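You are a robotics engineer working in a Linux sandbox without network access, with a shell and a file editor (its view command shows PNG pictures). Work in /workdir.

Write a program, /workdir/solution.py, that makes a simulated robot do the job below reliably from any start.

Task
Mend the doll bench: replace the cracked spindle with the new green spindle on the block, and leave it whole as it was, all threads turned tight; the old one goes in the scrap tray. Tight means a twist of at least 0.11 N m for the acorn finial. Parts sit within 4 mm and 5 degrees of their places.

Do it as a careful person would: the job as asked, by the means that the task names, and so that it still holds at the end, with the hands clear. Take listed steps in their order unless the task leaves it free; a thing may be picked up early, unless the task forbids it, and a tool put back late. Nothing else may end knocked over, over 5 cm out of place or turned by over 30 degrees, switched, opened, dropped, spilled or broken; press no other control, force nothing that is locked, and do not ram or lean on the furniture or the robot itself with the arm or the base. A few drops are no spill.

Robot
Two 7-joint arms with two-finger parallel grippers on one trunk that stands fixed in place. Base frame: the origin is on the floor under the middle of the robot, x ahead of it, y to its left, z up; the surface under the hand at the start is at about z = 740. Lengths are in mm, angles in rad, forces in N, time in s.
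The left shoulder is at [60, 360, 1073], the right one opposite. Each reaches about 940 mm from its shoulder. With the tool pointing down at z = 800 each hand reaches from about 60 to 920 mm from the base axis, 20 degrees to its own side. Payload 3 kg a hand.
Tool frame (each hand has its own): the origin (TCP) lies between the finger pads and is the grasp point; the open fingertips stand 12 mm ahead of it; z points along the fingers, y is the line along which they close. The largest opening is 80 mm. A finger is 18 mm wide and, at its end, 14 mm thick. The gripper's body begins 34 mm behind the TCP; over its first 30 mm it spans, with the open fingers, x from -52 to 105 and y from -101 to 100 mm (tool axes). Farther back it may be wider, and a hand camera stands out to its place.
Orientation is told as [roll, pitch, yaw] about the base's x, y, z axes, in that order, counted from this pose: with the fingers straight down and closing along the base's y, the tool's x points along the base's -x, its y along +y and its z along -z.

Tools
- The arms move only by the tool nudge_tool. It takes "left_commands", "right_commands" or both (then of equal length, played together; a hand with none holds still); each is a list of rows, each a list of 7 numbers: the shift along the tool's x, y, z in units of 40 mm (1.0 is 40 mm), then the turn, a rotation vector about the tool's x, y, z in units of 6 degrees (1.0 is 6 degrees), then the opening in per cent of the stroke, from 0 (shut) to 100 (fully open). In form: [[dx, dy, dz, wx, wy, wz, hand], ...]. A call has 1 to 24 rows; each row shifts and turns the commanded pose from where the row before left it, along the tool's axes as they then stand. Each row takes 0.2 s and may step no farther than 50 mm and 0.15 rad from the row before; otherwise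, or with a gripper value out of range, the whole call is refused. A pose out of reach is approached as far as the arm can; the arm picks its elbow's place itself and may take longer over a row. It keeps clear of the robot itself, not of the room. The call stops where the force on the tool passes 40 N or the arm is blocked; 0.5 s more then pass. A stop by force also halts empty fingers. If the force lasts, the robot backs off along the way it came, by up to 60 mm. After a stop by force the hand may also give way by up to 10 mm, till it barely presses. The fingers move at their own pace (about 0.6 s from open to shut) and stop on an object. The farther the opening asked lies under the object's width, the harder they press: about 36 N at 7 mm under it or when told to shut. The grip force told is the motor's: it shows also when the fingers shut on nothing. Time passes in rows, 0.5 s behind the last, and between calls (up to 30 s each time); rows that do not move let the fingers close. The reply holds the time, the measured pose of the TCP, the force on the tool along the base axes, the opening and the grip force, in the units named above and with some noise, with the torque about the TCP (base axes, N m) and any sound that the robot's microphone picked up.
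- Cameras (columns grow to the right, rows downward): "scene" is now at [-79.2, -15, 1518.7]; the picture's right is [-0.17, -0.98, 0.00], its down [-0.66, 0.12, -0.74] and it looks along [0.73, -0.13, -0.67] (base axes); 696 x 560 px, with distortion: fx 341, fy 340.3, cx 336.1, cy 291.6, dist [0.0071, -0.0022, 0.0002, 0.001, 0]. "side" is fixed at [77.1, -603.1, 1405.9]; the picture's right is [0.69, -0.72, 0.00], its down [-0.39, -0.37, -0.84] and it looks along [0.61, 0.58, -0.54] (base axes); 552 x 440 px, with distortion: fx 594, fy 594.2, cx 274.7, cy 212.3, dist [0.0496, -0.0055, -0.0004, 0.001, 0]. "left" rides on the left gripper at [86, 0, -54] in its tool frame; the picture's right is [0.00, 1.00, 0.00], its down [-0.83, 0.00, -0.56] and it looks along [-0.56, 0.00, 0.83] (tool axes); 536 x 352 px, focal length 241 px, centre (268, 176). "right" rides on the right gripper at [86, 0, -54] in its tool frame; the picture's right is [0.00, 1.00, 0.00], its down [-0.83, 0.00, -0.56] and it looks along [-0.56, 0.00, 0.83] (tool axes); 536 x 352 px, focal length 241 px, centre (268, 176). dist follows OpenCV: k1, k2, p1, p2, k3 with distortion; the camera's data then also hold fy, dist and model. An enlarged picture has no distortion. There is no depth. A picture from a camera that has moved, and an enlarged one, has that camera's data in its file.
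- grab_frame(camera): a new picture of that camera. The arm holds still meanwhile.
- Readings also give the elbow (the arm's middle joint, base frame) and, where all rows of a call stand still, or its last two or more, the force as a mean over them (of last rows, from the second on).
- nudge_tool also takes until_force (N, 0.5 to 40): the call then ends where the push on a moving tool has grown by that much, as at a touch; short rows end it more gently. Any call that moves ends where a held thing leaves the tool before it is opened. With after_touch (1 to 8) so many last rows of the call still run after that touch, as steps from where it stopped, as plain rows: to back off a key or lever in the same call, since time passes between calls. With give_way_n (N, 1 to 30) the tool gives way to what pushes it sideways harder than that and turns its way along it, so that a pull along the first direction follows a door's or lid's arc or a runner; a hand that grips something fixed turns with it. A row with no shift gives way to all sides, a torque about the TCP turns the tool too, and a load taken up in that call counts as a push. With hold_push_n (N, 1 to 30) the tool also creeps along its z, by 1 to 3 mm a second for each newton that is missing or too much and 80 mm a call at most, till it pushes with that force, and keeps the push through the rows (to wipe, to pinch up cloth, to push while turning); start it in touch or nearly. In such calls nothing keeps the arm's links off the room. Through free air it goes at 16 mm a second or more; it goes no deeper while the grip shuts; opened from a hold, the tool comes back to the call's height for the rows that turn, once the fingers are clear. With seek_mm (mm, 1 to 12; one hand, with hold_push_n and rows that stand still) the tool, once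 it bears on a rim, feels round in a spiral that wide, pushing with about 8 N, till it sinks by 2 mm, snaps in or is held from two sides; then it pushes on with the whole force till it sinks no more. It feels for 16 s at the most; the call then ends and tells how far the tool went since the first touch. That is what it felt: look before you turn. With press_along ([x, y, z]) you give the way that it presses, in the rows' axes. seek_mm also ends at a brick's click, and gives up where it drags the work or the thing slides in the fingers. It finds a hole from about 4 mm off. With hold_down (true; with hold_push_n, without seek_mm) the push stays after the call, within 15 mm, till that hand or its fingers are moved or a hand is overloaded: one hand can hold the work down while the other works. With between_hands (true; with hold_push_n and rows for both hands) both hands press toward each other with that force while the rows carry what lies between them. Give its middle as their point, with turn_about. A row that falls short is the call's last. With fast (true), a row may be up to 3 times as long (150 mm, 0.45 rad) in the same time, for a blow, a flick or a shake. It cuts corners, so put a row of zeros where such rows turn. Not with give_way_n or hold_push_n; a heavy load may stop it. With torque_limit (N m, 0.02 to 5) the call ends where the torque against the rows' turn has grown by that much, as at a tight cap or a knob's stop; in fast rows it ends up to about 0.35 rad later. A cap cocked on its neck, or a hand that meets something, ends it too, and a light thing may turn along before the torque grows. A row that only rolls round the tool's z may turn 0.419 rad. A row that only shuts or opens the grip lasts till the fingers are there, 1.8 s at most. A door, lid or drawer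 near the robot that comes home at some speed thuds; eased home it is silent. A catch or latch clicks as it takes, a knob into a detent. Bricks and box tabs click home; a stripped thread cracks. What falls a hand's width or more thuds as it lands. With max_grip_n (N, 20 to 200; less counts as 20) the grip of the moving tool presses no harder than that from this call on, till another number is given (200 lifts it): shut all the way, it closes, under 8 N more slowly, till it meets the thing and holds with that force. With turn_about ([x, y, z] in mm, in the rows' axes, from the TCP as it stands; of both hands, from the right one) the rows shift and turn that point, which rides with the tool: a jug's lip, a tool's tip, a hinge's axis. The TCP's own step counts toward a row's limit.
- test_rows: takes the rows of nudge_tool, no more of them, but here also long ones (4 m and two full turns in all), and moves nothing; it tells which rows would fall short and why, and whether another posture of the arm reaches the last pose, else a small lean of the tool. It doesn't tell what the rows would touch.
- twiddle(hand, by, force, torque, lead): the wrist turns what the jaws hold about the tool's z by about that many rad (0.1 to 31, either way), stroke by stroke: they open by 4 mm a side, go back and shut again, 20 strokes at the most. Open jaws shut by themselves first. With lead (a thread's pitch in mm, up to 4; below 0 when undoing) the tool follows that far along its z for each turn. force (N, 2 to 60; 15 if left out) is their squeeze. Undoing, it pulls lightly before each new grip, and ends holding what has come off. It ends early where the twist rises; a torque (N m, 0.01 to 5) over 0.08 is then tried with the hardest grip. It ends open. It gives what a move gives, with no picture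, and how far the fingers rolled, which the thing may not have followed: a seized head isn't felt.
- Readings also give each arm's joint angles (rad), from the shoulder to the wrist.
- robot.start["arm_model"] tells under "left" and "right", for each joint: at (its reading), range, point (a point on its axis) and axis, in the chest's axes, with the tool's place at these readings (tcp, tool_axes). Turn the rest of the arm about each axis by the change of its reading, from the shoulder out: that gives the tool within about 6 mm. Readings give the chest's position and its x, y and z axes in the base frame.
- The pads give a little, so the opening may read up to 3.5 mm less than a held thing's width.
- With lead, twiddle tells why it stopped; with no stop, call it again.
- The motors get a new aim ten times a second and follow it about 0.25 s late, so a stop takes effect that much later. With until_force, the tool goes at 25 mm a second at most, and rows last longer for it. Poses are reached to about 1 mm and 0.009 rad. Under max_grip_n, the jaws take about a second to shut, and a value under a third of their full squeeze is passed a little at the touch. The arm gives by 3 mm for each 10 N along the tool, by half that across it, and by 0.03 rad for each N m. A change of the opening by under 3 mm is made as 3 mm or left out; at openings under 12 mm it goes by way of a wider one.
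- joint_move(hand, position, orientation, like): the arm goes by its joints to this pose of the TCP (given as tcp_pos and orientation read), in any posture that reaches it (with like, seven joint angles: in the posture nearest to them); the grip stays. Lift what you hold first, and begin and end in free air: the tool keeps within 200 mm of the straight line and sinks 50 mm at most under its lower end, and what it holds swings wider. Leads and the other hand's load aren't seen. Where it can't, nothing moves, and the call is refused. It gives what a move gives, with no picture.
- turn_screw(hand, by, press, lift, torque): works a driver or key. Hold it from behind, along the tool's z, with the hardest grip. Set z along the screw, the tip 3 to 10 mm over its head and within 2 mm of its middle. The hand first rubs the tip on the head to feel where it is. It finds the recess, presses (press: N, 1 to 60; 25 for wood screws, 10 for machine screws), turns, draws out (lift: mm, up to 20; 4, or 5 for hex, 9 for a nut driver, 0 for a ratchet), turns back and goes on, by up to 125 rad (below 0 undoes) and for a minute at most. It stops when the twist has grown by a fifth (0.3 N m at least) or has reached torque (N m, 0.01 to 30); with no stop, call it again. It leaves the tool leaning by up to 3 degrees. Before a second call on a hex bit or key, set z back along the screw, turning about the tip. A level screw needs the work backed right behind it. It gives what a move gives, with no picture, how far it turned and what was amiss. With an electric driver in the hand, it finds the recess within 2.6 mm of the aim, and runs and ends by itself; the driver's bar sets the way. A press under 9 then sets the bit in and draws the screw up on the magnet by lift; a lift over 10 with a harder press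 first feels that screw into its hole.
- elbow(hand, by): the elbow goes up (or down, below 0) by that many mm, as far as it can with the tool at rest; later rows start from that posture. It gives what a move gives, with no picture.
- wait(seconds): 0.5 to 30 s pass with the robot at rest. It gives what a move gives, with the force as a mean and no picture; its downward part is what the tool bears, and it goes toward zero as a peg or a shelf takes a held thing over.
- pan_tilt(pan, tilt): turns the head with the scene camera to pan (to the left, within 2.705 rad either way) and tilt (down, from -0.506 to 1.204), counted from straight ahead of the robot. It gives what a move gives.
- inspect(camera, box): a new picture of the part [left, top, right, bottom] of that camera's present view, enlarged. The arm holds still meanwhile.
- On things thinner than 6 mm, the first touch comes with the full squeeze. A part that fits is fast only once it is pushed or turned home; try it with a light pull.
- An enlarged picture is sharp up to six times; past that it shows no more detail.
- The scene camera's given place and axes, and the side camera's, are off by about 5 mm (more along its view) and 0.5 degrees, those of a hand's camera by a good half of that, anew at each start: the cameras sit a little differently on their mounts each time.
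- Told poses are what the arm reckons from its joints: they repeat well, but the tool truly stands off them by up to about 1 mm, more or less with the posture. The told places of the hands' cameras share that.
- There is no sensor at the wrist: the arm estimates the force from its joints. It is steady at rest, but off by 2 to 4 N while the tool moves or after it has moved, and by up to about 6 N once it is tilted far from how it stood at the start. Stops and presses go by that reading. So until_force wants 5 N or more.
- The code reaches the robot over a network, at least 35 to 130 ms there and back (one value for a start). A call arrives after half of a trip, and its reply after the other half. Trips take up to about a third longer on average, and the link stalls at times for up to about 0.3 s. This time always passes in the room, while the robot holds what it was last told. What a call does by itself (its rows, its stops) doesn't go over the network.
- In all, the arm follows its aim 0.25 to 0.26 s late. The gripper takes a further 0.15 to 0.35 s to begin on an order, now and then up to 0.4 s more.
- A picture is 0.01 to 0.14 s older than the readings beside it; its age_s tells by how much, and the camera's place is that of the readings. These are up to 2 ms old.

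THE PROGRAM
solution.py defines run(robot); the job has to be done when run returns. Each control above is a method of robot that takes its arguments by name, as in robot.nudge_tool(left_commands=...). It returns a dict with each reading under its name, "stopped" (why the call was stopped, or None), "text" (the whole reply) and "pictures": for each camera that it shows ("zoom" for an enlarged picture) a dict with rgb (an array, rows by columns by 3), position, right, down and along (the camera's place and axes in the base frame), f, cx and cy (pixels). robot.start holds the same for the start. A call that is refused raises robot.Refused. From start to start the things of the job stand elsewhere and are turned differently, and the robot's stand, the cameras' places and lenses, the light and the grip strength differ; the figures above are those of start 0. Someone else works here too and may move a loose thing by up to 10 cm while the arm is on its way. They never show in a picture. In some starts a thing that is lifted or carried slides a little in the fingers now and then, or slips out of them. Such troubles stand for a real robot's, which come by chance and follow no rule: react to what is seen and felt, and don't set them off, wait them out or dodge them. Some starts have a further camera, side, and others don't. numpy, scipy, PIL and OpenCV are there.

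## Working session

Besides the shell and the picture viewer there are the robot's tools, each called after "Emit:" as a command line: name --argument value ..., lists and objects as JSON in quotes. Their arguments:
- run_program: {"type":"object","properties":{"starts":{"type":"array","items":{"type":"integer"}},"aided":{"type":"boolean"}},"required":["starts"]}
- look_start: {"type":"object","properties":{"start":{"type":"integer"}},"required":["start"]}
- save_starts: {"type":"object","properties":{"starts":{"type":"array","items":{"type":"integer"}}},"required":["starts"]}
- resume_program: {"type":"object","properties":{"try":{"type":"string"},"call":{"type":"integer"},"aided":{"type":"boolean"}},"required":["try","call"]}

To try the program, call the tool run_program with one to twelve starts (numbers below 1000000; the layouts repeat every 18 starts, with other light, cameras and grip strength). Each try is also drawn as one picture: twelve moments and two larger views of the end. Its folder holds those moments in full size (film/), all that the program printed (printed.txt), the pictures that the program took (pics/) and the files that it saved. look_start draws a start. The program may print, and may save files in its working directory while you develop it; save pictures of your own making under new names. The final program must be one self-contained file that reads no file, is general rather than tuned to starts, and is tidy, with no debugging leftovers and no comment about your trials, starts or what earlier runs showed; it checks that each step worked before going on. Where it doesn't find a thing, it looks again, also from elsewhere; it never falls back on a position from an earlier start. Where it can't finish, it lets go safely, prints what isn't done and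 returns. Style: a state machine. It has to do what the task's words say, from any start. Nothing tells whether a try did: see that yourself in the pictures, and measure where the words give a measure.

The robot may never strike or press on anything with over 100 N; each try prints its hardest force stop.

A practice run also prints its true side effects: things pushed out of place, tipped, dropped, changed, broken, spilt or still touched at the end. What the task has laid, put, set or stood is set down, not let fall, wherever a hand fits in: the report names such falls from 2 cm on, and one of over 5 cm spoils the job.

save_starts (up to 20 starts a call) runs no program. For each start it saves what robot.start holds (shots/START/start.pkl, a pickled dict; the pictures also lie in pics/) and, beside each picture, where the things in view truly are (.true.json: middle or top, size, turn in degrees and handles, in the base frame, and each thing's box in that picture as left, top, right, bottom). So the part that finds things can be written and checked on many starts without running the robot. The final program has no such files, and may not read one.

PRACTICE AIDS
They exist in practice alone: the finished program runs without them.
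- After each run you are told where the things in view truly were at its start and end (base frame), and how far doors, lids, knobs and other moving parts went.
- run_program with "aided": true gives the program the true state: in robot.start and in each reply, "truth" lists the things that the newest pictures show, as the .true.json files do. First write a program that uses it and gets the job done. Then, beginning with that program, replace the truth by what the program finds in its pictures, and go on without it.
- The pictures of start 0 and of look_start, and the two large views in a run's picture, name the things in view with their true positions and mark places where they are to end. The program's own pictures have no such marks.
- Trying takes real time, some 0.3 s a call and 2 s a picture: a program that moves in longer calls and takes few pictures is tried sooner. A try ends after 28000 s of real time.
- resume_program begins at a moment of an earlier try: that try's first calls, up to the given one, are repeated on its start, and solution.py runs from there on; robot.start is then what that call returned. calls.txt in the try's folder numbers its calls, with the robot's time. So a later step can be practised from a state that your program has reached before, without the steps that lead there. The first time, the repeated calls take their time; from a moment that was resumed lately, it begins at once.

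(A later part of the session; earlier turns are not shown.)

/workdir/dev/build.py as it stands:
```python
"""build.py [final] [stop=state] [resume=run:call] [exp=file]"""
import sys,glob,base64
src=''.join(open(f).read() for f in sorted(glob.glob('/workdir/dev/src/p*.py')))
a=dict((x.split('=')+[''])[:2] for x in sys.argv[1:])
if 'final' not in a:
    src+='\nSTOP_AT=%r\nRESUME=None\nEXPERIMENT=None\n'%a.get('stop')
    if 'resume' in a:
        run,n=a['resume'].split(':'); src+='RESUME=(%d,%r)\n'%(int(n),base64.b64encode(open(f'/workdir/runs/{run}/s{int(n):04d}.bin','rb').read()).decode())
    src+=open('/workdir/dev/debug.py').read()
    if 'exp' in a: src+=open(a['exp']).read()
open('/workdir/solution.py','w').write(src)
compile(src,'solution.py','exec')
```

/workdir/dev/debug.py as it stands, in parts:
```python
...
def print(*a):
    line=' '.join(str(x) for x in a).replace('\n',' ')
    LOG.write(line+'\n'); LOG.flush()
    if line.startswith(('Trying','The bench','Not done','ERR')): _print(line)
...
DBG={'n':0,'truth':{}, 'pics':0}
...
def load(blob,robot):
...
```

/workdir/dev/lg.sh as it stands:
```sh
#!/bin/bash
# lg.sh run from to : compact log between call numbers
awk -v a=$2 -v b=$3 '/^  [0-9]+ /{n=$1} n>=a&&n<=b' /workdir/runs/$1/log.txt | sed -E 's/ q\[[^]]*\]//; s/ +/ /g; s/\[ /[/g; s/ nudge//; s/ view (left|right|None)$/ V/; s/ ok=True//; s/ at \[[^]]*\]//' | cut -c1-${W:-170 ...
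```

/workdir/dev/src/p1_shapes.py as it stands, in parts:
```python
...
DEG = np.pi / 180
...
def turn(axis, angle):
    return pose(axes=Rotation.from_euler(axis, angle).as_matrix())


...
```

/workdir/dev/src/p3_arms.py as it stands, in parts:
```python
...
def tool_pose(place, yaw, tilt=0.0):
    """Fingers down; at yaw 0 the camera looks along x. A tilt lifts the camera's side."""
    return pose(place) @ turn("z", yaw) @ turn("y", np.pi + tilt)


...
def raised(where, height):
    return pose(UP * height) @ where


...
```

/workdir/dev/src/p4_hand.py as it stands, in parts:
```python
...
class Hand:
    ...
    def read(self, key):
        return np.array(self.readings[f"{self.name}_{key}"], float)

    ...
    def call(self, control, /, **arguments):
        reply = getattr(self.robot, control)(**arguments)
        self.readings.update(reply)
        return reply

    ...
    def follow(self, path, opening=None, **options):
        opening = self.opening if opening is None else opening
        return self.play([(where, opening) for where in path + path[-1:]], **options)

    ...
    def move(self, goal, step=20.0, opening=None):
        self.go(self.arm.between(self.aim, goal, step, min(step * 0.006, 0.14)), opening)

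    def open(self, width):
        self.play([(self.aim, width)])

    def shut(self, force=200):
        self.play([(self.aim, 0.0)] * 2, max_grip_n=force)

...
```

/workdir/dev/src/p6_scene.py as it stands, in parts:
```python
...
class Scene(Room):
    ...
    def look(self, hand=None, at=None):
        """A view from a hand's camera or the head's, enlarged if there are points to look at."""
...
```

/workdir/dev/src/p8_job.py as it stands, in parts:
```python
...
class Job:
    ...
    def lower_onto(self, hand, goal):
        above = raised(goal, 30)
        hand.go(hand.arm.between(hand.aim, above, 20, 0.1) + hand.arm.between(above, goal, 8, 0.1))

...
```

```bash
cd /workdir; W=200 dev/lg.sh 023_start13 194 320 | grep -v '^ [0-9]* V$'
```

```text
 grip cracked spindle left s0.96 n64 shift [-2.85 0.84 -3.38] pitch 1.4 foot [-2.65 0.84 -1.41] used=True ERR [-3.67 1.36 -2.15] tilt 92
 track tray s0.58 n315 moved [0.31 -0.09 0. ] 0.03 ERR [-0.14 0.19 0. ] scrap tray [854,132,756] -176/0
 195 l t392 n3 [811.4,132.7,799.4] y24.2 t-1.1 F[-0.8,1.8,-0.3] Tz0.06 w9.9 g27.1 
 196 l t394 n5 [812.3,132.8,761.1] y24.2 t-1.2 F[0.4,0.6,-1.5] Tz0.2 w9.9 g26.4 
 197 l t395 n2 [811.1,132.6,760.3] y23.7 t-1.8 F[0.0,0.3,-1.7] Tz0.0 w9.9 g26.7 
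 198 l t396 n3 [811.9,132.4,756.9] y23.7 t-2.0 F[-1.7,1.2,4.3] Tz-0.04 w10.2 g16.7 
 199 l t398 n1 [811.7,132.4,756.9] y23.7 t-1.8 F[-0.2,0.8,-0.6] Tz-0.04 w24.2 g0.1 
 200 l t399 n6 [810.6,132.4,815.7] y23.7 t-1.8 F[0.6,0.2,-1.0] Tz-0.15 w24.2 g0.1 
 track cracked spindle s0.65 n159 moved [0. 0.57 1.17] -0.00 ERR [1.54 2.56 0. ] cracked spin [836,143,750] -69/92
 202 l t403 n16 [399.6,429.5,1180.0] y-0.3 t-0.4 F[-0.5,-0.3,-0.1] Tz-0.01 w24.2 g0.1 
== build after call 202 t=403.3 cpu=1
 203 l t407 n15 [676.7,172.0,989.2] y-99.7 t-41.7 F[-1.0,2.3,0.0] Tz0.31 w79.9 g0.0 
watch 0.97 379 [1.18 1.8 -3.92 0. 0. -0. ]
 205 r t410 n11 [600.2,-207.3,902.3] y-0.2 t-0.0 F[0.5,1.5,-2.3] Tz0.19 w26.9 g0.1 
 206 r t411 n2 [599.1,-206.0,903.4] y-0.2 t-0.1 F[1.2,1.6,-3.0] Tz0.23 w26.9 g0.0 
 track new spindle s0.95 n128 moved [-0.41 1.78 0. ] 0.00 ERR [0.81 0.34 0. ] green spindl [600,-206,806] -80/0
 208 r t413 n7 [601.0,-206.0,841.2] y-0.2 t-0.1 F[1.4,1.4,0.0] Tz0.28 w26.9 g0.1 
 209 r t415 n2 [601.0,-205.9,841.3] y-0.2 t-0.1 F[1.3,1.3,0.1] Tz0.27 w9.8 g27.5 
 210 r t417 n7 [600.3,-205.6,866.5] y-0.2 t-0.1 F[2.2,0.5,-3.3] Tz0.14 w9.8 g26.8 
 211 r t419 n7 [618.8,-76.5,1058.9] y20.9 t-0.2 F[1.8,1.6,-1.6] Tz0.2 w9.8 g27.1 
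 grip new spindle right s0.99 n78 shift [-0.06 -0.42 -0.22] pitch 0.2 foot [0.32 -0.42 -0.23] used=False ERR [-0.88 0.29 0.4 ] tilt 0
 track bench s0.93 n161 moved [0.35 0.67 0. ] -0.02 ERR [0.18 0.43] -0.04
 213 r t420 n3 [624.7,-37.8,1059.3] y20.9 t-0.2 F[0.3,1.1,-0.5] Tz0.1 w9.8 g27.1 
 214 r t421 n2 [625.7,-37.9,1058.1] y20.9 t-0.2 F[0.1,1.5,0.1] Tz0.1 w9.8 g27.3 
 215 r t424 n9 [625.9,-37.9,913.8] y20.9 t-0.1 F[1.3,2.4,-0.6] Tz0.23 w9.8 g26.9 
 grip new spindle right s0.99 n38 shift [-0.58 0.14 -0.07] pitch 0.6 foot [0.36 0.14 -0.07] used=False ERR [-0.76 -0.16 0.5 ] tilt 0
 track bench s0.90 n212 moved [-0.18 -0.85 0. ] -0.03 ERR [-0.01 -0.42] -0.08
watch 0.96 379 [1.17 2.23 -4.07 0. 0. -0. ]
 grip new spindle left s0.86 n168 shift [0.32 -0. -0.35] pitch 0.6 foot [1.33 -0. -0.36] used=True ERR [-0.04 -0.16 0.15] tilt 0
 218 r t425 n3 [626.8,-36.9,909.3] y20.9 t-0.5 F[1.9,3.2,0.1] Tz0.2 w9.8 g27.1 
 219 r t427 n6 [627.1,-36.6,901.7] y20.9 t-0.6 F[0.2,2.1,3.4] Tz0.17 w9.8 g26.8 
 220 r t428 n3 [627.9,-36.3,891.3] y20.8 t-0.9 F[-2.3,-0.4,13.8] Tz0.28 w9.9 g27.2 
 221 r t430 n3 [628.1,-36.7,877.8] y20.8 t-0.9 F[-0.5,0.4,12.4] Tz0.2 w10.9 g27.1 
 222 r t431 n3 [628.0,-36.4,877.3] y20.8 t-0.9 F[-5.8,-3.0,29.2] Tz0.19 w10.8 g26.7 
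 223 r t432 n2 [628.0,-36.4,877.3] y20.8 t-0.9 F[-5.6,-2.9,29.1] Tz0.18 w10.8 g27.5 
new spindle height -14.654908548489288 [-5.6 -2.9 29.1]
 224 r t434 n1 [628.7,-36.7,877.5] y20.8 t-0.9 F[-1.3,-0.4,-2.2] Tz0.15 w23.8 g0.1 
 225 r t436 n6 [626.4,-36.6,921.7] y20.8 t-0.9 F[0.9,0.7,-1.4] Tz0.11 w23.8 g0.1 
 226 r t437 n3 [628.5,-36.4,939.4] y20.8 t-0.9 F[-1.1,1.6,-2.1] Tz0.19 w23.8 g0.0 
 track bench s0.92 n233 moved [-0.8 0.39 0. ] 0.28 ERR [-0.06 -0.23] -0.29
watch 0.95 435 [1.33 2.21 -3.83 0. 0. -0. ]
misfit new spindle [-0.13 -0.02 -0.94] 0.21 0.97 167
== build after call 228 t=437.0 cpu=2
watch 0.96 433 [1.35 2.38 -3.84 0. 0. -0. ]
 230 r t442 n17 [700.2,-400.7,817.3] y30.2 t0.3 F[1.0,1.4,-0.6] Tz0.25 w37.8 g0.2 
 231 r t443 n2 [700.6,-398.9,816.4] y30.2 t0.3 F[1.6,0.9,-0.3] Tz0.17 w37.8 g0.1 
 track rail s1.00 n296 moved [0.77 0.09 0. ] 0.00 ERR [-0.17 -0.27 0. ] spindle rail [700,-400,746] -150/0
 233 r t445 n7 [699.8,-399.4,754.0] y30.2 t0.3 F[-0.5,2.3,-0.4] Tz0.18 w37.8 g0.2 
 234 r t446 n2 [699.8,-399.4,753.9] y29.7 t0.3 F[-0.4,2.5,0.0] Tz0.17 w21.1 g27.1 
 235 r t448 n7 [699.8,-399.9,779.1] y29.7 t0.3 F[-0.6,1.0,-3.5] Tz0.19 w21.1 g26.6 
 236 r t452 n17 [638.5,-78.7,982.6] y-8.7 t0.0 F[0.6,0.4,-0.3] Tz0.22 w21.1 g27.3 
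 237 r t453 n2 [637.6,-79.8,983.4] y-9.2 t0.0 F[-0.2,0.4,-1.5] Tz0.22 w21.1 g26.7 
 grip rail right s1.00 n88 shift [0. -0.13 -0.42] pitch 1.3 foot [0.31 -0.13 -0.44] used=True ERR [0.03 0.16 -0.94] tilt 0
 track bench s0.96 n109 moved [-0.08 0.06 0. ] -0.10 ERR [-0.14 -0.17] -0.39
 239 r t455 n4 [644.3,-40.3,982.5] y-9.3 t-1.3 F[1.3,0.7,-0.4] Tz0.18 w21.1 g26.8 
 240 r t456 n3 [644.7,-40.3,962.5] y-9.3 t-1.3 F[1.9,2.9,0.4] Tz0.18 w21.1 g26.9 
 grip rail right s0.95 n97 shift [0. 0.13 0.3 ] pitch -0.2 foot [-0.04 0.13 0.31] used=False ERR [-0.32 -0.32 -0.02] tilt 2
 track bench s1.00 n62 moved [0.06 -0.03 0. ] 0.05 ERR [-0.07 -0.2 ] -0.34
watch 0.96 450 [1.45 2.36 -3.85 0. 0. -0. ]
 grip rail left s0.97 n375 shift [0.34 0. 0.61] pitch -1.6 foot [-0.05 0. 0.62] used=True ERR [-0.2 -0.32 0.6 ] tilt 2
 243 r t458 n3 [644.5,-40.4,959.3] y-9.3 t0.3 F[2.2,1.8,-0.2] Tz0.13 w21.1 g26.9 
 244 wait r t459 n0 [644.5,-40.5,959.4] y-9.3 t0.3 F[2.3,1.7,-0.3] Tz0.13 w21.1 g26.3 
 245 r t462 n19 [644.2,-40.1,941.3] y-9.2 t0.4 F[0.3,1.6,0.0] Tz0.22 w21.1 g27.0 stopped in row 11 (right hand): the force on the tool changed by as much as was asked; the commanded pose now lies on t
 246 wait r t463 n0 [644.2,-40.1,941.5] y-9.2 t0.4 F[0.0,1.7,-0.2] Tz0.21 w21.1 g27.3 
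 247 r t466 n12 [644.3,-40.3,914.8] y-9.3 t0.3 F[-0.3,2.8,-0.3] Tz0.18 w21.1 g27.1 
rail height -0.2788236230659322 [-0.3 2.8 -0.3]
 248 r t467 n1 [644.3,-40.3,914.8] y-9.3 t0.3 F[-0.3,2.6,-0.2] Tz0.17 w35.1 g0.0 
 249 r t469 n6 [643.7,-40.5,977.0] y-9.3 t0.3 F[-0.4,1.3,-1.7] Tz0.12 w35.1 g0.2 
 track bench s0.96 n169 moved [-0.1 -0.07 0. ] -0.14 ERR [0.17 0.2 ] 0.03
watch 0.99 570 [1.25 1.28 -4.19 0. 0. -0. ]
misfit rail [-0.2 0.14 -0.12] -0.03 0.99 321
== build after call 251 t=468.9 cpu=2
watch 0.99 569 [1.23 1.3 -4.21 0. 0. -0. ]
 253 r t473 n13 [758.3,-280.8,826.7] y29.9 t0.1 F[-0.7,1.3,-1.7] Tz0.18 w35.1 g0.2 
 254 r t474 n2 [760.6,-279.5,827.0] y29.9 t-0.1 F[-1.1,0.3,-0.9] Tz0.18 w35.1 g0.1 
 track crest board s0.97 n266 moved [8.43 0.94 0. ] -0.03 ERR [-0.83 -0.03 0. ] yellow crest [754,-285,760] -150/0
 256 r t475 n2 [753.7,-284.7,827.3] y29.9 t-0.1 F[0.6,2.0,-2.3] Tz0.15 w35.1 g0.1 
 track crest board s0.91 n289 moved [-0.24 -0.09 0. ] -0.01 ERR [-0.67 0.17 0. ] yellow crest [754,-285,760] -150/0
 258 r t477 n7 [753.9,-284.3,765.6] y29.9 t-0.1 F[1.9,1.5,-0.8] Tz0.13 w35.1 g0.0 
 259 r t479 n2 [753.9,-284.4,765.5] y29.9 t-0.1 F[2.0,1.5,-0.8] Tz0.13 w17.1 g26.9 
 260 r t481 n7 [754.0,-284.6,791.0] y29.9 t-0.1 F[0.3,1.3,-3.9] Tz0.13 w17.1 g27.0 
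 261 r t483 n9 [638.7,-79.7,996.5] y-9.1 t0.2 F[0.7,1.1,-2.8] Tz0.23 w17.1 g26.3 
 262 r t484 n2 [638.0,-79.9,994.5] y-9.0 t-0.0 F[0.3,1.5,-2.5] Tz0.25 w17.1 g27.0 
 grip crest board right s0.97 n157 shift [0. 0.19 2.06] pitch 1.7 foot [0.74 0.19 2.03] used=True ERR [0.88 0.27 2.04] tilt 1
 track bench s0.94 n88 moved [0.31 -0.37 0. ] -0.08 ERR [0.48 -0.17] -0.04
 264 r t486 n4 [644.6,-40.7,996.5] y-9.2 t-1.6 F[-1.0,1.0,-1.4] Tz0.27 w17.1 g27.3 
 265 r t487 n3 [644.8,-40.6,976.6] y-9.2 t-1.6 F[0.1,1.7,-0.7] Tz0.2 w17.1 g27.2 
 grip crest board right s0.97 n159 shift [-0. -0.34 0.19] pitch 0.0 foot [0.02 -0.34 0.18] used=False ERR [0.97 0.53 1.93] tilt 1
 track bench s1.00 n61 moved [-0.32 0.34 0. ] 0.11 ERR [0.16 0.17] 0.07
watch 0.99 571 [1.33 1.2 -4.26 0. 0. -0. ]
 grip crest board left s0.97 n240 shift [0.03 0. -2.38] pitch -1.5 foot [-0.7 0. -2.35] used=True ERR [0.8 0.53 -0.43] tilt 1
 268 r t488 n3 [644.3,-41.1,970.5] y-9.2 t-0.2 F[0.6,0.6,-0.8] Tz0.32 w17.1 g27.4 
 269 wait r t490 n0 [644.3,-41.1,970.6] y-9.2 t-0.2 F[0.6,0.8,-0.7] Tz0.31 w17.1 g27.6 
 270 r t493 n15 [644.9,-41.3,938.4] y-9.1 t0.1 F[0.4,3.3,1.4] Tz0.31 w17.1 g26.9 
crest board height 0.21816123469932336 [0.4 3.3 1.4]
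 271 r t495 n1 [644.9,-41.4,938.4] y-9.1 t0.0 F[-0.6,3.6,0.7] Tz0.21 w31.1 g0.0 
 272 r t496 n6 [644.8,-41.2,1000.1] y-9.1 t0.0 F[1.5,0.9,-2.9] Tz0.12 w31.1 g0.0 
 track bench s0.87 n290 moved [-1.38 1.01 0. ] -0.02 ERR [-0.02 0.36] 0.02
watch 0.98 674 [1.14 1.29 -3.99 0. 0. -0. ]
misfit crest board [0.31 0.23 -0.08] 0.0 0.99 246
== build after call 274 t=496.5 cpu=3
watch 0.98 674 [1.03 1.21 -4.03 0. 0. -0. ]
 276 r t500 n11 [681.5,-201.3,819.3] y-9.9 t0.0 F[1.4,2.8,0.1] Tz0.3 w40.0 g0.1 
 277 r t501 n2 [680.9,-200.1,817.9] y-9.9 t0.0 F[2.5,3.6,0.2] Tz0.33 w40.0 g0.0 
 track finial s1.00 n92 moved [-0.02 0.25 0. ] 0.00 ERR [0.98 -0.03 -0.7 ] acorn finial [680,-200,756] 104/0
 279 r t503 n7 [680.7,-200.2,755.6] y-9.9 t0.0 F[0.1,1.5,-1.6] Tz0.1 w40.0 g0.1 
 280 r t505 n2 [680.7,-200.2,755.7] y-9.9 t0.0 F[0.1,1.5,-1.6] Tz0.1 w22.5 g27.0 
 281 r t507 n7 [680.8,-200.1,781.2] y-9.9 t0.0 F[0.2,2.8,-4.2] Tz0.13 w22.5 g26.5 
 282 r t510 n14 [550.7,-67.0,984.5] y-9.5 t-0.2 F[0.7,1.2,-2.1] Tz0.1 w22.4 g26.9 
 grip finial right s0.60 n81 shift [-0.34 -0.13 -0.04] pitch 0.7 foot [-0.15 -0.13 -0.04] used=False ERR [-0.94 0.11 -0.1 ] tilt 0
 track bench s0.91 n188 moved [-0.73 -0.24 0. ] 0.08 ERR [-0.75 0.12] 0.09
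 284 r t512 n4 [558.2,-27.0,984.1] y-9.1 t-0.2 F[0.5,-0.8,-1.7] Tz0.26 w22.4 g26.7 
 285 r t513 n2 [558.1,-26.7,965.7] y-9.0 t-0.2 F[-0.6,3.0,0.0] Tz0.19 w22.4 g27.1 
 grip finial right s0.99 n79 shift [-1.05 -0.24 0.73] pitch 4.6 foot [0.2 -0.24 0.7 ] used=True ERR [-2.31 0.23 0.45] tilt 0
 track bench s0.81 n193 moved [0.22 0.43 0. ] -0.14 ERR [-0.54 0.55] -0.05
watch 0.97 683 [1.52 1.2 -3.82 0. 0. -0. ]
 grip finial left s0.83 n53 shift [1.65 -0. -0.75] pitch -4.3 foot [0.42 -0. -0.8 ] used=True ERR [0.25 0.07 -0.41] tilt 0
 288 r t514 n3 [559.2,-26.8,961.7] y-9.1 t-0.2 F[-0.3,1.1,0.5] Tz0.21 w22.4 g27.2 
 289 wait r t516 n0 [559.2,-26.7,961.9] y-9.1 t-0.2 F[-0.4,1.1,0.4] Tz0.21 w22.4 g26.8 
 290 r t517 n6 [559.1,-26.8,955.5] y-9.1 t-0.3 F[-2.3,-0.5,8.5] Tz0.27 w22.4 g27.2 
finial height 2.9064664303131167 [-2.3 -0.5 8.5]
 291 r t519 n1 [559.0,-26.9,955.3] y-9.1 t-0.2 F[0.3,2.3,0.9] Tz0.25 w37.4 g0.0 
 292 r t521 n6 [559.0,-27.4,1013.3] y-9.1 t-0.2 F[-0.1,1.1,-1.4] Tz0.18 w37.4 g0.1 
 track bench s0.94 n241 moved [0.13 -0.27 0. ] 0.00 ERR [-0.26 0.31] -0.03
watch 0.97 721 [1.57 1.39 -3.91 0. 0. -0. ]
misfit finial [0.19 0.06 5.76] 0.37 1.0 103
== build after call 294 t=520.9 cpu=4
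watch 0.97 720 [1.72 1.36 -3.94 0. 0. -0. ]
 296 r t525 n13 [741.1,-199.4,817.7] y-9.9 t0.0 F[0.9,0.2,-0.3] Tz0.24 w40.5 g0.0 
 track finial s1.00 n92 moved [0.11 -0.32 0. ] 0.00 ERR [0.75 0.28 -0.7 ] acorn finial [741,-200,756] 119/0
 298 r t527 n7 [741.7,-199.9,755.2] y-10.0 t0.0 F[0.8,0.5,1.4] Tz0.24 w40.5 g0.1 
 299 r t528 n2 [741.7,-199.9,755.3] y-10.0 t0.0 F[0.7,0.4,1.5] Tz0.23 w22.8 g26.7 
 300 r t530 n7 [741.7,-199.7,780.7] y-10.0 t0.0 F[1.0,1.1,-2.4] Tz0.09 w22.8 g26.7 
 301 r t536 n24 [727.2,-104.8,984.8] y-230.3 t0.2 F[0.7,-1.5,-2.6] Tz0.2 w22.8 g26.7 
 302 r t537 n5 [725.5,-94.6,984.2] y-214.7 t0.2 F[-0.8,-1.1,0.3] Tz0.1 w22.8 g26.8 
 grip finial right s0.97 n63 shift [0.02 0.11 -0.21] pitch 2.8 foot [0.77 0.11 -0.22] used=False ERR [-1.48 0.53 -0.2 ] tilt 0
 track bench s0.89 n124 moved [1.45 -1.1 0. ] -0.11 ERR [1.19 -0.79] -0.14
 304 r t539 n4 [730.6,-53.5,984.4] y-214.2 t0.2 F[0.7,0.0,-2.3] Tz0.21 w22.8 g26.9 
 305 r t540 n2 [730.7,-53.9,966.2] y-214.2 t0.3 F[1.8,0.6,-0.4] Tz0.19 w22.8 g26.9 
 grip finial right s0.99 n82 shift [0.22 0.05 -0.7 ] pitch 2.2 foot [0.82 0.05 -0.71] used=False ERR [-1.71 -0.18 -0.21] tilt 0
 track bench s0.87 n156 moved [0.19 -0.15 0. ] -0.18 ERR [1.38 -0.94] -0.32
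watch 0.96 726 [1.15 1.45 -4.97 0. -0. -0. ]
 grip finial left s0.99 n64 shift [0.07 0. 0.13] pitch -3.8 foot [-0.96 0. 0.09] used=True ERR [-1.64 -0.18 -0.08] tilt 0
 308 r t542 n4 [730.5,-53.8,962.0] y-214.6 t3.7 F[0.1,1.3,0.3] Tz0.15 w22.8 g26.8 
 309 wait r t543 n0 [730.5,-53.9,962.1] y-214.6 t3.7 F[-0.1,1.3,0.5] Tz0.15 w22.8 g27.0 
 310 r t545 n6 [730.5,-54.5,952.0] y-214.6 t3.7 F[-0.6,3.1,-0.3] Tz0.26 w22.8 g27.3 
finial height -0.42564094317447143 [-0.6 3.1 -0.3]
 311 r t546 n1 [730.5,-54.5,952.0] y-214.6 t3.7 F[0.1,2.6,0.0] Tz0.25 w36.8 g0.1 
 312 r t548 n6 [730.8,-53.6,1014.3] y-214.6 t3.7 F[2.1,1.4,-2.6] Tz0.13 w36.8 g0.1 
 track bench s0.97 n184 moved [-0.71 0.82 0. ] 0.17 ERR [0.7 -0.12] -0.15
watch 0.96 766 [0.64 1.87 -4.21 0. 0. -0. ]
misfit finial [-0.15 0.16 5.72] 0.76 1.0 103
== build after call 314 t=547.9 cpu=4
== tighten after call 314 t=547.9 cpu=4
 315 l t550 n4 [695.7,91.8,944.3] y-99.9 t-63.6 F[0.0,1.8,0.9] Tz0.07 w46.6 g0.0 
 316 l t551 n2 [696.2,93.0,945.5] y-99.3 t-64.2 F[0.5,1.2,1.9] Tz0.07 w25.8 g0.1 
 track bench s0.97 n189 moved [0.1 -0.04 0. ] 0.02 ERR [0.8 -0.15] -0.14
 318 l t552 n5 [689.7,54.0,844.8] y-99.3 t-64.2 F[0.2,2.0,1.2] Tz0.15 w25.8 g0.0 
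 319 l t554 n4 [683.3,13.4,845.4] y-99.3 t-64.2 F[1.0,3.1,0.8] Tz0.01 w25.8 g0.0 
 320 l t556 n5 [683.8,13.7,830.6] y-99.3 t-64.2 F[0.2,2.8,0.8] Tz0.18 w25.8 g0.1 
```

View /workdir/runs/023_start13/film.png

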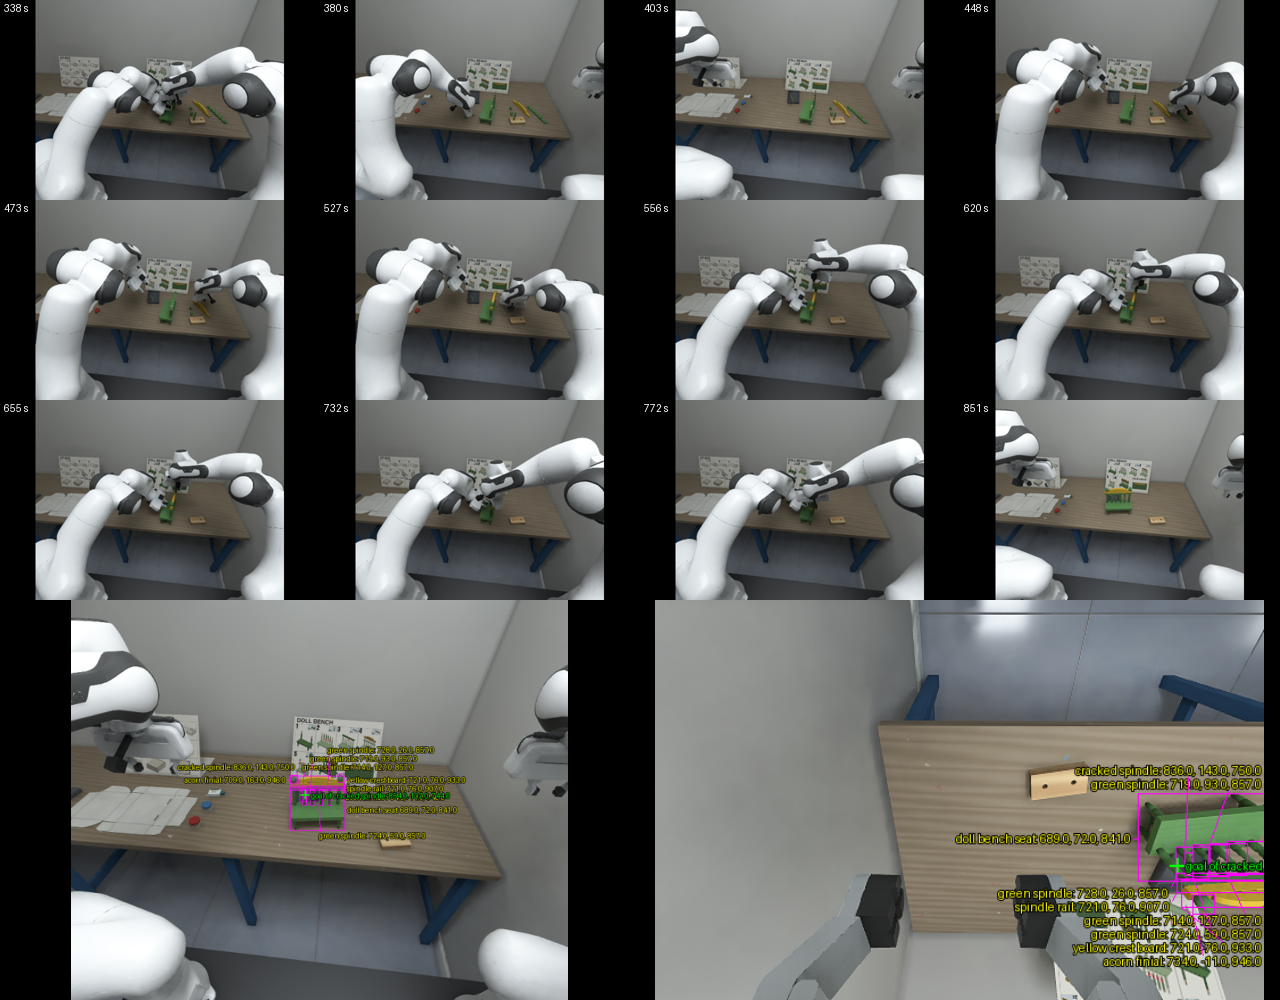

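```bash
cd /workdir; W=420 dev/lg.sh 023_start13 321 430 | grep -v '^ [0-9]* V$' | awk '!/ n(13|14|15|16|17) .*(w22|w30)/' | cut -c1-420; python3 - <<'E'
import pickle,glob
for f in sorted(glob.glob('/workdir/runs/023_start13/v*.pkl')):
    n=int(f[-8:-4])
    if n<314: continue
    r=pickle.load(open(f,'rb'))
    print(n,[(t['centre'],t['yaw']) for t in r['truth'] if 'acorn' in t['name'] or 'seat' in t['name']])
E
```

```text
 321 l t557 n3 [686.5,12.0,828.9] y-99.4 t-65.0 F[0.2,2.0,25.3] Tz0.22 w25.6 g0.1 
 322 r t559 n5 [731.2,-54.4,1016.3] y-189.3 t-0.0 F[0.9,1.4,-0.7] Tz0.19 w33.7 g0.0 
 track bench s0.96 n241 moved [-0.24 0.03 0. ] -0.05 ERR [0.57 -0.13] -0.18
 324 r t560 n2 [731.2,-54.4,1016.3] y-189.3 t-0.0 F[1.0,1.3,-0.7] Tz0.18 w33.7 g0.0 
 325 r t563 n8 [731.7,-54.6,955.7] y-189.3 t0.0 F[-0.1,1.9,0.8] Tz0.07 w30.8 g0.0 
 326 r t564 n4 [731.8,-54.4,955.3] y-130.5 t0.2 F[-1.3,2.1,-1.4] Tz0.17 w30.8 g0.2 
 327 r t568 n15 [731.6,-55.0,955.1] y-70.3 t-0.1 F[2.5,2.9,-1.7] Tz0.18 w23.0 g16.0 
 333 r t592 n15 [731.3,-54.9,954.5] y-69.9 t-0.2 F[3.0,2.6,-2.1] Tz0.08 w23.0 g15.8 
 339 r t616 n15 [731.4,-55.1,954.6] y-70.0 t0.0 F[-1.5,1.5,-0.8] Tz0.14 w23.0 g16.0 
 345 r t638 n4 [731.1,-54.5,1010.4] y-130.7 t0.1 F[-0.5,1.3,-1.8] Tz0.2 w30.7 g0.1 
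 346 r t640 n9 [731.4,-54.5,1009.8] y-189.5 t0.2 F[-0.5,3.6,-0.5] Tz0.24 w33.6 g0.1 
 track bench s0.96 n247 moved [0.01 0.48 0. ] 0.06 ERR [0.59 0.24] -0.12
 348 r t642 n2 [731.4,-54.7,1009.7] y-189.4 t0.2 F[-0.5,3.4,-0.5] Tz0.24 w33.6 g0.1 
 349 r t644 n8 [731.2,-54.9,947.7] y-172.4 t0.2 F[0.2,1.6,-0.4] Tz0.3 w33.6 g0.0 
 350 twidd r t650 n0 [731.3,-54.6,948.1] y-206.7 t0.2 F[-0.6,2.8,-0.5] Tz0.09 w35.6 g0.1 ['fingers rolled: 0.593','strokes: 1']
 351 r t652 n5 [731.4,-55.1,1010.3] y-206.7 t0.3 F[-1.9,1.3,-1.2] Tz0.24 w32.6 g0.1 
 353 r t655 n12 [730.6,-56.0,948.1] y-172.4 t-0.1 F[1.0,2.7,1.3] Tz0.09 w32.6 g0.1 
 354 twidd r t662 n0 [731.6,-55.5,947.8] y-206.9 t-0.1 F[-1.6,1.9,-2.9] Tz0.06 w35.6 g0.0 ['fingers rolled: 0.593','strokes: 1']
 355 r t664 n5 [732.1,-54.9,1010.2] y-206.9 t0.1 F[0.7,0.4,-1.9] Tz0.18 w32.6 g0.1 
 357 r t667 n12 [730.6,-55.6,948.4] y-172.2 t-0.1 F[1.2,2.0,0.1] Tz0.21 w32.6 g0.1 
 358 twidd r t674 n0 [730.6,-55.7,948.1] y-206.4 t0.1 F[-0.5,4.7,-1.8] Tz0.32 w35.6 g0.1 ['fingers rolled: 0.593','strokes: 1']
 359 r t675 n5 [731.1,-55.4,1009.9] y-206.4 t0.1 F[0.2,1.1,-3.2] Tz0.11 w32.6 g0.0 
 361 r t680 n22 [557.7,-27.0,1017.3] y-9.4 t-0.0 F[2.8,2.3,-0.7] Tz0.17 w32.6 g0.0 
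 362 r t681 n2 [557.5,-27.1,1015.4] y-9.3 t-0.0 F[2.2,2.1,-0.7] Tz0.2 w32.6 g0.0 
 track bench s0.92 n232 moved [-0.87 0.15 0. ] -0.03 ERR [-0.28 0.39] -0.15
 364 r t683 n2 [558.0,-27.0,1015.8] y-9.3 t-0.0 F[1.2,2.2,-1.0] Tz0.18 w32.6 g0.1 
 365 r t685 n8 [558.2,-26.9,955.1] y-9.3 t-0.0 F[-0.7,2.9,-0.2] Tz0.18 w29.5 g0.0 
 366 r t688 n12 [558.4,-27.0,955.0] y-129.0 t-0.2 F[0.1,2.7,-3.3] Tz0.19 w29.5 g0.1 
 367 r t692 n15 [557.6,-26.6,954.8] y-68.9 t-0.3 F[-1.4,5.4,-1.1] Tz0.1 w23.0 g17.2 
 371 r t708 n15 [558.1,-27.8,954.7] y-68.9 t-0.2 F[-1.3,1.8,-1.5] Tz0.14 w23.1 g15.5 
 373 r t716 n15 [557.8,-26.6,955.0] y-68.9 t-0.1 F[-0.3,3.3,-0.6] Tz0.05 w23.0 g16.6 
 377 r t732 n15 [558.0,-27.4,954.9] y-68.4 t-0.2 F[-3.0,1.6,-0.4] Tz0.22 w23.0 g16.8 
 379 r t739 n15 [558.1,-27.7,954.5] y-68.5 t0.0 F[-3.0,2.1,0.1] Tz0.08 w23.0 g16.4 
 385 r t761 n4 [558.6,-26.5,1010.5] y-129.3 t-0.3 F[0.1,1.4,-1.7] Tz0.15 w30.5 g0.1 
 386 r t766 n24 [558.2,-26.7,1010.4] y38.7 t0.0 F[0.7,3.4,-1.3] Tz0.24 w33.5 g0.1 
 387 r t768 n7 [558.5,-26.7,1010.1] y-8.9 t0.0 F[-1.0,1.2,-1.3] Tz0.24 w33.5 g0.1 
 track bench s0.94 n249 moved [-0.3 -0.03 0. ] 0.07 ERR [-0.42 0.17] -0.31
 389 r t770 n2 [558.6,-26.8,1010.0] y-8.8 t0.0 F[-1.1,1.3,-1.4] Tz0.24 w33.5 g0.1 
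 390 r t772 n8 [558.6,-27.4,948.0] y7.8 t0.2 F[1.8,2.3,-0.1] Tz0.31 w33.5 g0.0 
 391 twidd r t778 n0 [558.1,-27.4,948.2] y-26.4 t-0.2 F[0.8,1.6,-2.9] Tz0.21 w37.0 g0.0 ['fingers rolled: 0.593','strokes: 1']
 392 r t780 n5 [558.7,-27.6,1010.1] y-26.4 t0.1 F[-0.4,1.1,-2.7] Tz0.26 w33.9 g0.1 
 394 r t783 n11 [558.2,-27.8,947.7] y7.7 t0.4 F[-0.9,3.5,1.1] Tz0.31 w33.9 g0.0 
 395 twidd r t789 n0 [558.5,-27.9,948.0] y-26.9 t0.1 F[1.1,2.6,-1.6] Tz0.3 w37.0 g0.1 ['fingers rolled: 0.593','strokes: 1']
 396 r t790 n5 [558.3,-27.9,1010.2] y-26.9 t0.0 F[-0.6,2.8,-3.5] Tz0.23 w33.9 g0.1 
 398 r t794 n12 [558.1,-27.4,948.0] y7.9 t0.1 F[0.8,2.7,0.5] Tz0.12 w33.9 g0.1 
 399 twidd r t808 n0 [558.8,-27.8,948.3] y-30.8 t-0.0 F[0.4,1.5,-1.1] Tz0.22 w37.0 g0.0 ['fingers rolled: 0.593','strokes: 2']
 400 r t810 n5 [558.4,-28.2,1010.2] y-30.7 t-0.1 F[-0.9,2.0,-1.2] Tz0.26 w34.0 g0.0 
 402 l t812 n4 [683.4,13.8,830.2] y-99.2 t-64.2 F[1.6,2.2,1.9] Tz-0.09 w23.0 g0.1 
 403 l t813 n3 [686.3,12.7,845.3] y-99.2 t-64.7 F[1.9,1.0,1.2] Tz-0.24 w23.0 g0.0 
 404 l t814 n4 [690.7,52.3,845.8] y-99.1 t-63.8 F[1.3,1.5,2.5] Tz0.01 w23.0 g0.1 
 405 l t816 n5 [697.1,91.3,946.0] y-99.1 t-63.7 F[2.1,1.8,1.3] Tz-0.09 w23.0 g0.1 
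 406 l t818 n4 [679.4,170.0,991.1] y-99.2 t-42.1 F[2.2,2.7,1.3] Tz-0.08 w79.9 g0.0 
 407 l t819 n2 [679.3,170.2,990.0] y-99.2 t-42.0 F[1.9,2.7,1.3] Tz-0.08 w79.9 g0.0 
watch 0.98 762 [1.82 1.79 -4.11 0. 0. -0. ]
misfit spindle [-0.18 0.05 -2.11] -0.02 0.97 157
misfit spindle [-0.1 0.05 -2.51] -0.05 0.91 164
misfit spindle [0. 0.04 -2.44] -0.11 0.92 165
misfit new spindle [-0.06 0.02 -2.87] 0.08 0.9 163
misfit rail [-0.04 0.05 0. ] -0.07 0.99 146
misfit crest board [0.1 0.16 -0.12] -0.05 0.94 233
misfit finial [-0.22 0.06 -0.04] 0.19 0.98 103
misfit finial [0.11 0.08 -0.2 ] -0.54 1.0 103
 409 l t823 n15 [399.3,428.3,1180.2] y0.0 t0.0 F[-0.1,1.0,0.6] Tz-0.02 w79.9 g0.1 
 410 l t824 n2 [400.2,431.2,1179.9] y-0.1 t-0.0 F[-0.3,0.8,-0.7] Tz-0.04 w79.9 g0.0 
== turn_back after call 410 t=823.6 cpu=6
 411 r t825 n4 [645.2,-42.5,999.1] y-9.0 t0.2 F[2.2,2.3,-0.3] Tz0.22 w40.0 g0.1 
 412 r t826 n2 [645.9,-41.5,1000.0] y-9.6 t0.0 F[1.2,1.7,-0.5] Tz0.28 w40.0 g0.0 
 track bench s0.93 n303 moved [0.28 -0.27 0. ] 0.04 ERR [-0.11 -0.32] -0.27
 414 r t828 n7 [645.5,-41.7,937.9] y-9.6 t0.0 F[0.1,0.9,-1.8] Tz0.23 w40.0 g0.0 
 415 r t830 n2 [645.5,-41.6,938.0] y-9.6 t0.0 F[0.3,1.5,-1.8] Tz0.22 w17.1 g27.3 
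 416 r t832 n4 [645.4,-41.3,943.8] y-9.6 t0.0 F[-0.3,1.7,-7.8] Tz0.11 w17.1 g27.2 
 417 r t838 n24 [683.0,-7.7,944.6] y-267.2 t0.1 F[-0.1,0.3,-5.2] Tz0.25 w17.1 g26.9 
 418 r t840 n9 [719.1,76.9,945.0] y-262.6 t0.1 F[-0.4,-0.2,-5.7] Tz0.23 w17.1 g26.6 
 419 r t842 n4 [719.8,76.2,938.4] y-262.6 t0.1 F[-0.6,2.2,-5.3] Tz0.29 w17.1 g27.0 
 420 r t843 n1 [719.0,76.2,938.7] y-262.1 t0.1 F[1.1,1.8,-0.4] Tz0.03 w40.0 g0.0 
 421 r t844 n5 [718.9,76.7,1014.3] y-262.1 t0.1 F[-0.5,1.5,-1.9] Tz0.16 w40.0 g0.1 
 422 r t845 n2 [719.7,76.7,1012.5] y-262.6 t0.1 F[0.7,1.7,-1.2] Tz0.19 w40.0 g0.0 
 track bench s0.98 n280 moved [-0.63 1.52 0. ] 0.44 ERR [-0.45 -0.29] -0.22
== check after call 423 t=845.4 cpu=6
 424 r t850 n16 [397.1,-427.4,1179.5] y-0.5 t0.1 F[0.0,1.3,-0.7] Tz0.27 w40.0 g0.0 
 425 r t851 n2 [400.4,-430.5,1180.4] y0.1 t-0.4 F[-1.2,0.0,-2.5] Tz0.3 w40.0 g0.0 
The bench is mended.
314 [([650.0, -9.0, 841.0], 171.0), ([732.0, -55.0, 952.0], -86.0), ([558.0, -27.0, 952.0], 105.0)]
317 [([650.0, -9.0, 841.0], 171.0), ([732.0, -55.0, 952.0], -86.0), ([558.0, -27.0, 952.0], 105.0)]
323 [([650.0, -9.0, 841.0], 171.0), ([732.0, -55.0, 952.0], -86.0), ([558.0, -27.0, 952.0], 105.0)]
347 [([650.0, -9.0, 841.0], 171.0), ([732.0, -55.0, 946.0], -93.0), ([558.0, -27.0, 952.0], 105.0)]
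352 [([650.0, -9.0, 841.0], 171.0), ([732.0, -55.0, 946.0], -93.0), ([558.0, -27.0, 952.0], 105.0)]
356 [([650.0, -9.0, 841.0], 171.0), ([732.0, -55.0, 946.0], -93.0), ([558.0, -27.0, 952.0], 105.0)]
360 [([650.0, -9.0, 841.0], 171.0), ([732.0, -55.0, 946.0], -93.0), ([558.0, -27.0, 952.0], 105.0)]
363 [([650.0, -9.0, 841.0], 171.0), ([732.0, -55.0, 946.0], -93.0), ([558.0, -27.0, 952.0], 105.0)]
388 [([650.0, -9.0, 841.0], 171.0), ([732.0, -55.0, 946.0], -93.0), ([558.0, -28.0, 946.0], 95.0)]
393 [([650.0, -9.0, 841.0], 171.0), ([732.0, -55.0, 946.0], -93.0), ([558.0, -28.0, 946.0], 95.0)]
397 [([650.0, -9.0, 841.0], 171.0), ([732.0, -55.0, 946.0], -93.0), ([558.0, -28.0, 946.0], 95.0)]
401 [([650.0, -9.0, 841.0], 171.0), ([732.0, -55.0, 946.0], -93.0), ([558.0, -28.0, 946.0], 95.0)]
408 [([650.0, -9.0, 841.0], 171.0), ([732.0, -55.0, 946.0], -93.0), ([558.0, -28.0, 946.0], 95.0)]
413 [([650.0, -9.0, 841.0], 171.0), ([732.0, -55.0, 946.0], -93.0), ([558.0, -28.0, 946.0], 95.0)]
423 [([689.0, 72.0, 841.0], -82.0), ([709.0, 163.0, 946.0], 14.0), ([734.0, -11.0, 946.0], -158.0)]
```

```bash
cd /workdir; W=200 dev/lg.sh 020_start13 150 170 | grep -v '^ [0-9]* V$'; ls runs/020_start13/s*.bin; cat dev/x1.py; grep -h "twid" -A0 runs/0*/printed.txt | cut -c1-300 | head -20
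```

```text
 150 r t315 n6 [700.2,-399.9,815.2] y30.1 t-0.1 F[0.7,0.8,-1.9] Tz0.12 w35.1 g0.1 
 track rail s1.00 n298 moved [-0.48 0.05 0. ] 0.04 ERR [0.44 0.19 0. ] spindle rail [700,-400,746] -150/0
== take_apart after call 151 t=315.0 cpu=13
== pull after call 151 t=315.0 cpu=13
 152 l t317 n5 [681.5,15.6,830.8] y-100.2 t-63.9 F[-0.4,2.2,1.4] Tz0.15 w24.2 g0.0 
 153 l t318 n5 [644.1,-13.5,830.1] y-99.1 t-62.9 F[1.3,2.6,1.0] Tz0.05 w24.2 g0.0 
 154 l t320 n3 [647.5,-13.9,845.2] y-99.0 t-64.1 F[0.2,2.6,0.3] Tz0.07 w24.2 g0.1 
 155 l t321 n5 [647.6,-13.6,830.9] y-99.0 t-64.1 F[0.1,2.9,0.5] Tz0.18 w24.2 g0.1 
 156 l t322 n3 [649.2,-15.1,829.0] y-99.2 t-65.0 F[-4.1,3.8,26.1] Tz0.05 w25.1 g2.2 
 157 r t326 n17 [625.6,-37.4,954.3] y21.1 t0.1 F[1.0,1.1,-2.0] Tz0.21 w24.2 g0.1 
 track bench s0.86 n179 moved [0.65 -0.94 0. ] -0.07 ERR [0.17 -0.14] 0.01
 159 r t329 n7 [625.3,-36.5,892.4] y21.1 t0.1 F[-1.4,4.2,0.6] Tz0.12 w24.2 g0.1 
 160 r t330 n2 [625.6,-36.7,892.8] y21.1 t0.0 F[-0.3,3.7,1.2] Tz0.16 w9.8 g27.1 
 grip cracked spindle s0.36 n36 shift [-0.12 0.04 -0.25] turn [-0. -0.21 0. ] ERR(before,tool) [-0.54 -0.01 -0. ] cracked spin [625,-37,857] 171/1
 162 r t332 n3 [625.2,-37.0,892.9] y21.1 t0.2 F[-2.0,4.3,-6.2] Tz0.16 w9.8 g26.7 
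holder [648.9 -15.8 829. ] [-4.5 4.3 28.6]
 163 r t333 n3 [625.9,-37.1,895.1] y21.1 t0.2 F[-1.6,3.7,-10.9] Tz0.14 w9.7 g27.1 
holder [648.9 -15.8 829. ] [-4.5 4.2 28.7]
 164 r t334 n3 [625.3,-37.3,898.0] y21.1 t0.1 F[-1.3,4.0,-11.9] Tz0.24 w9.7 g27.3 
holder [648.9 -15.8 829. ] [-4.6 4.3 28.7]
 165 r t335 n3 [625.8,-37.2,900.5] y21.1 t0.2 F[-0.7,3.6,-13.4] Tz0.27 w9.7 g26.7 
holder [648.9 -15.8 829. ] [-4.5 4.3 28.7]
 166 r t338 n8 [625.5,-36.4,915.9] y21.1 t0.1 F[0.4,2.0,-1.1] Tz0.1 w9.7 g27.0 
holder [648.9 -15.7 829. ] [-4.1 4.2 28.3]
 grip cracked spindle s1.00 n36 shift [-0.59 -0.02 0.68] turn [0.1 -0.17 -0. ] ERR(before,tool) [-0.48 0.38 -0.1 ] cracked spin [625,-37,880] 171/0
 track bench s0.91 n184 moved [-0.31 -0.01 0. ] 0.01 ERR [-0.17 -0.24] -0.02
 168 r t340 n8 [625.7,-36.5,1044.7] y21.1 t0.1 F[2.3,1.6,-3.1] Tz0.23 w9.7 g27.6 
== scrap after call 168 t=339.9 cpu=13
 169 l t342 n5 [647.2,-14.0,830.1] y-99.2 t-64.3 F[0.8,2.4,0.3] Tz0.01 w24.2 g0.1 
 170 l t343 n5 [656.7,60.5,832.4] y-99.0 t-62.8 F[-0.5,1.3,-0.2] Tz0.13 w24.2 g0.1 
runs/020_start13/s0000.bin
runs/020_start13/s0005.bin
runs/020_start13/s0016.bin
runs/020_start13/s0027.bin
runs/020_start13/s0075.bin
runs/020_start13/s0118.bin
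runs/020_start13/s0136.bin
runs/020_start13/s0151.bin
runs/020_start13/s0168.bin
def EXPERIMENT(job):
    hand=job.worker; sc=job.scene
    job.rest(job.holder)
    laying=job.plan.handover_laying(hand,job.holder); first=laying.arc[0]
    sc.travel(hand,raised(first,45)); hand.move(raised(first,6),12)
    def show(tag):
        sc.look(hand); t=[t for t in DBG['last'] if t['name'].startswith('cracked')]
        if t:
            t=t[0]; c=apply(np.linalg.inv(hand.pose),t['centre']); a=(t['tilt']*DEG-tilt_of(hand.pose)); d=np.array([np.sin(a),0,np.cos(a)])
            print('EXP',tag,'centre in tool',c,'lean',t['tilt'],'along',round(c@d,1),'across',round(c@np.array([np.cos(a),0,-np.sin(a)]),1),'w',hand.width,'z',t['centre'][2])
    show('start')
    for i in range(0,12,2):
        stop=hand.follow(laying.arc[i:i+2],max_grip_n=20); show(i)
        if stop: break
twiddle right t 39.5 [541.1, -202.5, 946.7] [0.002, 0.007, 1.937] F [0.8, 1.2, 0.9] T [-0.15, 0.25, 0.29] w 36.8 0.0 None ['fingers rolled: -3.002', 'strokes: 3'] []
```

```bash
cd /workdir; cp runs/023_start13/s0314.bin runs/023_start13/s0348.bin; cat > dev/x2.py <<'E'
def EXPERIMENT(job):
    hand=job.worker; sc=job.scene; job.held_at=job.plan.thread_spot
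    for h in job.hands: h.aim=h.pose
    hand.opening=33.6
    top=hand.aim; grip=tool_pose((731.5,-54.8,948),-189.4*DEG)
    def yaw(tag):
        hand.move(raised(hand.aim,62),20); sc.look(hand)
        print('EXP',tag,[(t['centre'],t['yaw']) for t in DBG['last'] if 'acorn' in t['name'] or 'seat' in t['name']])
    def sweep(tag,force,n=14,step=3):
        g=grip@turn('z',-21*DEG); job.lower_onto(hand,g)
        if force: hand.shut(force)
        T=[]
        for i in range(1,n+1):
            hand.follow([g@turn('z',i*step*DEG)]); T.append(float(hand.read('wrist_torque')[2]))
        f=float(hand.read('finger_force'))
        hand.call('wait',seconds=1); a=float(hand.read('wrist_torque')[2])
        hand.open(33.6); b=float(hand.read('wrist_torque')[2])
        print('EXP',tag,f,T,'mean late',np.mean(T[n//2:]).round(3),'wait',a,'open',b); yaw(tag)
    sweep('free',0); sweep('20',20); sweep('full',200); sweep('free',0)
    for k in (dict(force=15,torque=0.17),dict(force=40,torque=0.13),dict(force=8,torque=0.13)):
        job.lower_onto(hand,grip@turn('z',-17*DEG))
        r=hand.call('twiddle',hand=hand.name,by=0.6,lead=1,**k); print('EXP',k,r['stopped'],[l for l in r['text'].split('\n') if not l.startswith(('left','right','chest','head'))],[x for x in r if not x.startswith(('left','right'))])
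        hand.aim,hand.opening=hand.pose,33.6; yaw('tw')
E
python3 dev/build.py resume=023_start13:348 exp=dev/x2.py
```

```text
(no output)
```

Emit:
resume_program --try "runs/023_start13" --call 348 --aided true

```text
start 13: the program ran to its end; ended at 770 s after 90 calls; force stops 0; side effects: doll seat is still touched; picture: runs/024_start13/film.png
truly, at the start (base frame, mm): doll bench seat middle [687.0, 73.0, 841.0], turned -82.0 degrees; green spindle middle [712.0, 128.0, 857.0], turned -82.0 degrees; green spindle middle [716.0, 94.0, 857.0], turned -82.0 degrees; green spindle middle [600.0, -206.0, 806.0], turned -80.0 degrees; green spindle middle [726.0, 27.0, 857.0], turned -82.0 degrees; spindle rail middle [719.0, 77.0, 907.0], turned -82.0 degrees; yellow crest board middle [719.0, 77.0, 933.0], turned -82.0 degrees; acorn finial middle [707.0, 165.0, 946.0], turned -82.0 degrees; acorn finial middle [731.0, -10.0, 946.0], turned -82.0 degrees; cracked spindle middle [721.0, 61.0, 857.0], turned -82.0 degrees; doll scrap top [854.0, 132.0, 744.0], turned -176.0 degrees; block middle [605.0, -233.0, 752.0], turned -80.0 degrees
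truly, at the end (base frame, mm): doll bench seat middle [650.0, -9.0, 841.0], turned 171.0 degrees; green spindle middle [695.0, -49.0, 857.0], turned 171.0 degrees; green spindle middle [661.0, -43.0, 857.0], turned 171.0 degrees; green spindle middle [628.0, -38.0, 857.0], turned -59.0 degrees; green spindle middle [594.0, -33.0, 857.0], turned 171.0 degrees; spindle rail middle [645.0, -41.0, 907.0], turned 171.0 degrees; yellow crest board middle [644.0, -41.0, 933.0], turned 171.0 degrees; acorn finial middle [741.0, -200.0, 756.0], turned 119.0 degrees; acorn finial middle [680.0, -200.0, 756.0], turned 104.0 degrees; cracked spindle middle [836.0, 143.0, 750.0], turned -69.0 degrees; doll scrap top [854.0, 132.0, 744.0], turned -176.0 degrees; scrap tray middle [854.0, 132.0, 756.0], turned -176.0 degrees; block middle [605.0, -233.0, 752.0], turned -80.0 degrees; leaflet middle [1064.0, 15.0, 873.0], turned -94.0 degrees
```

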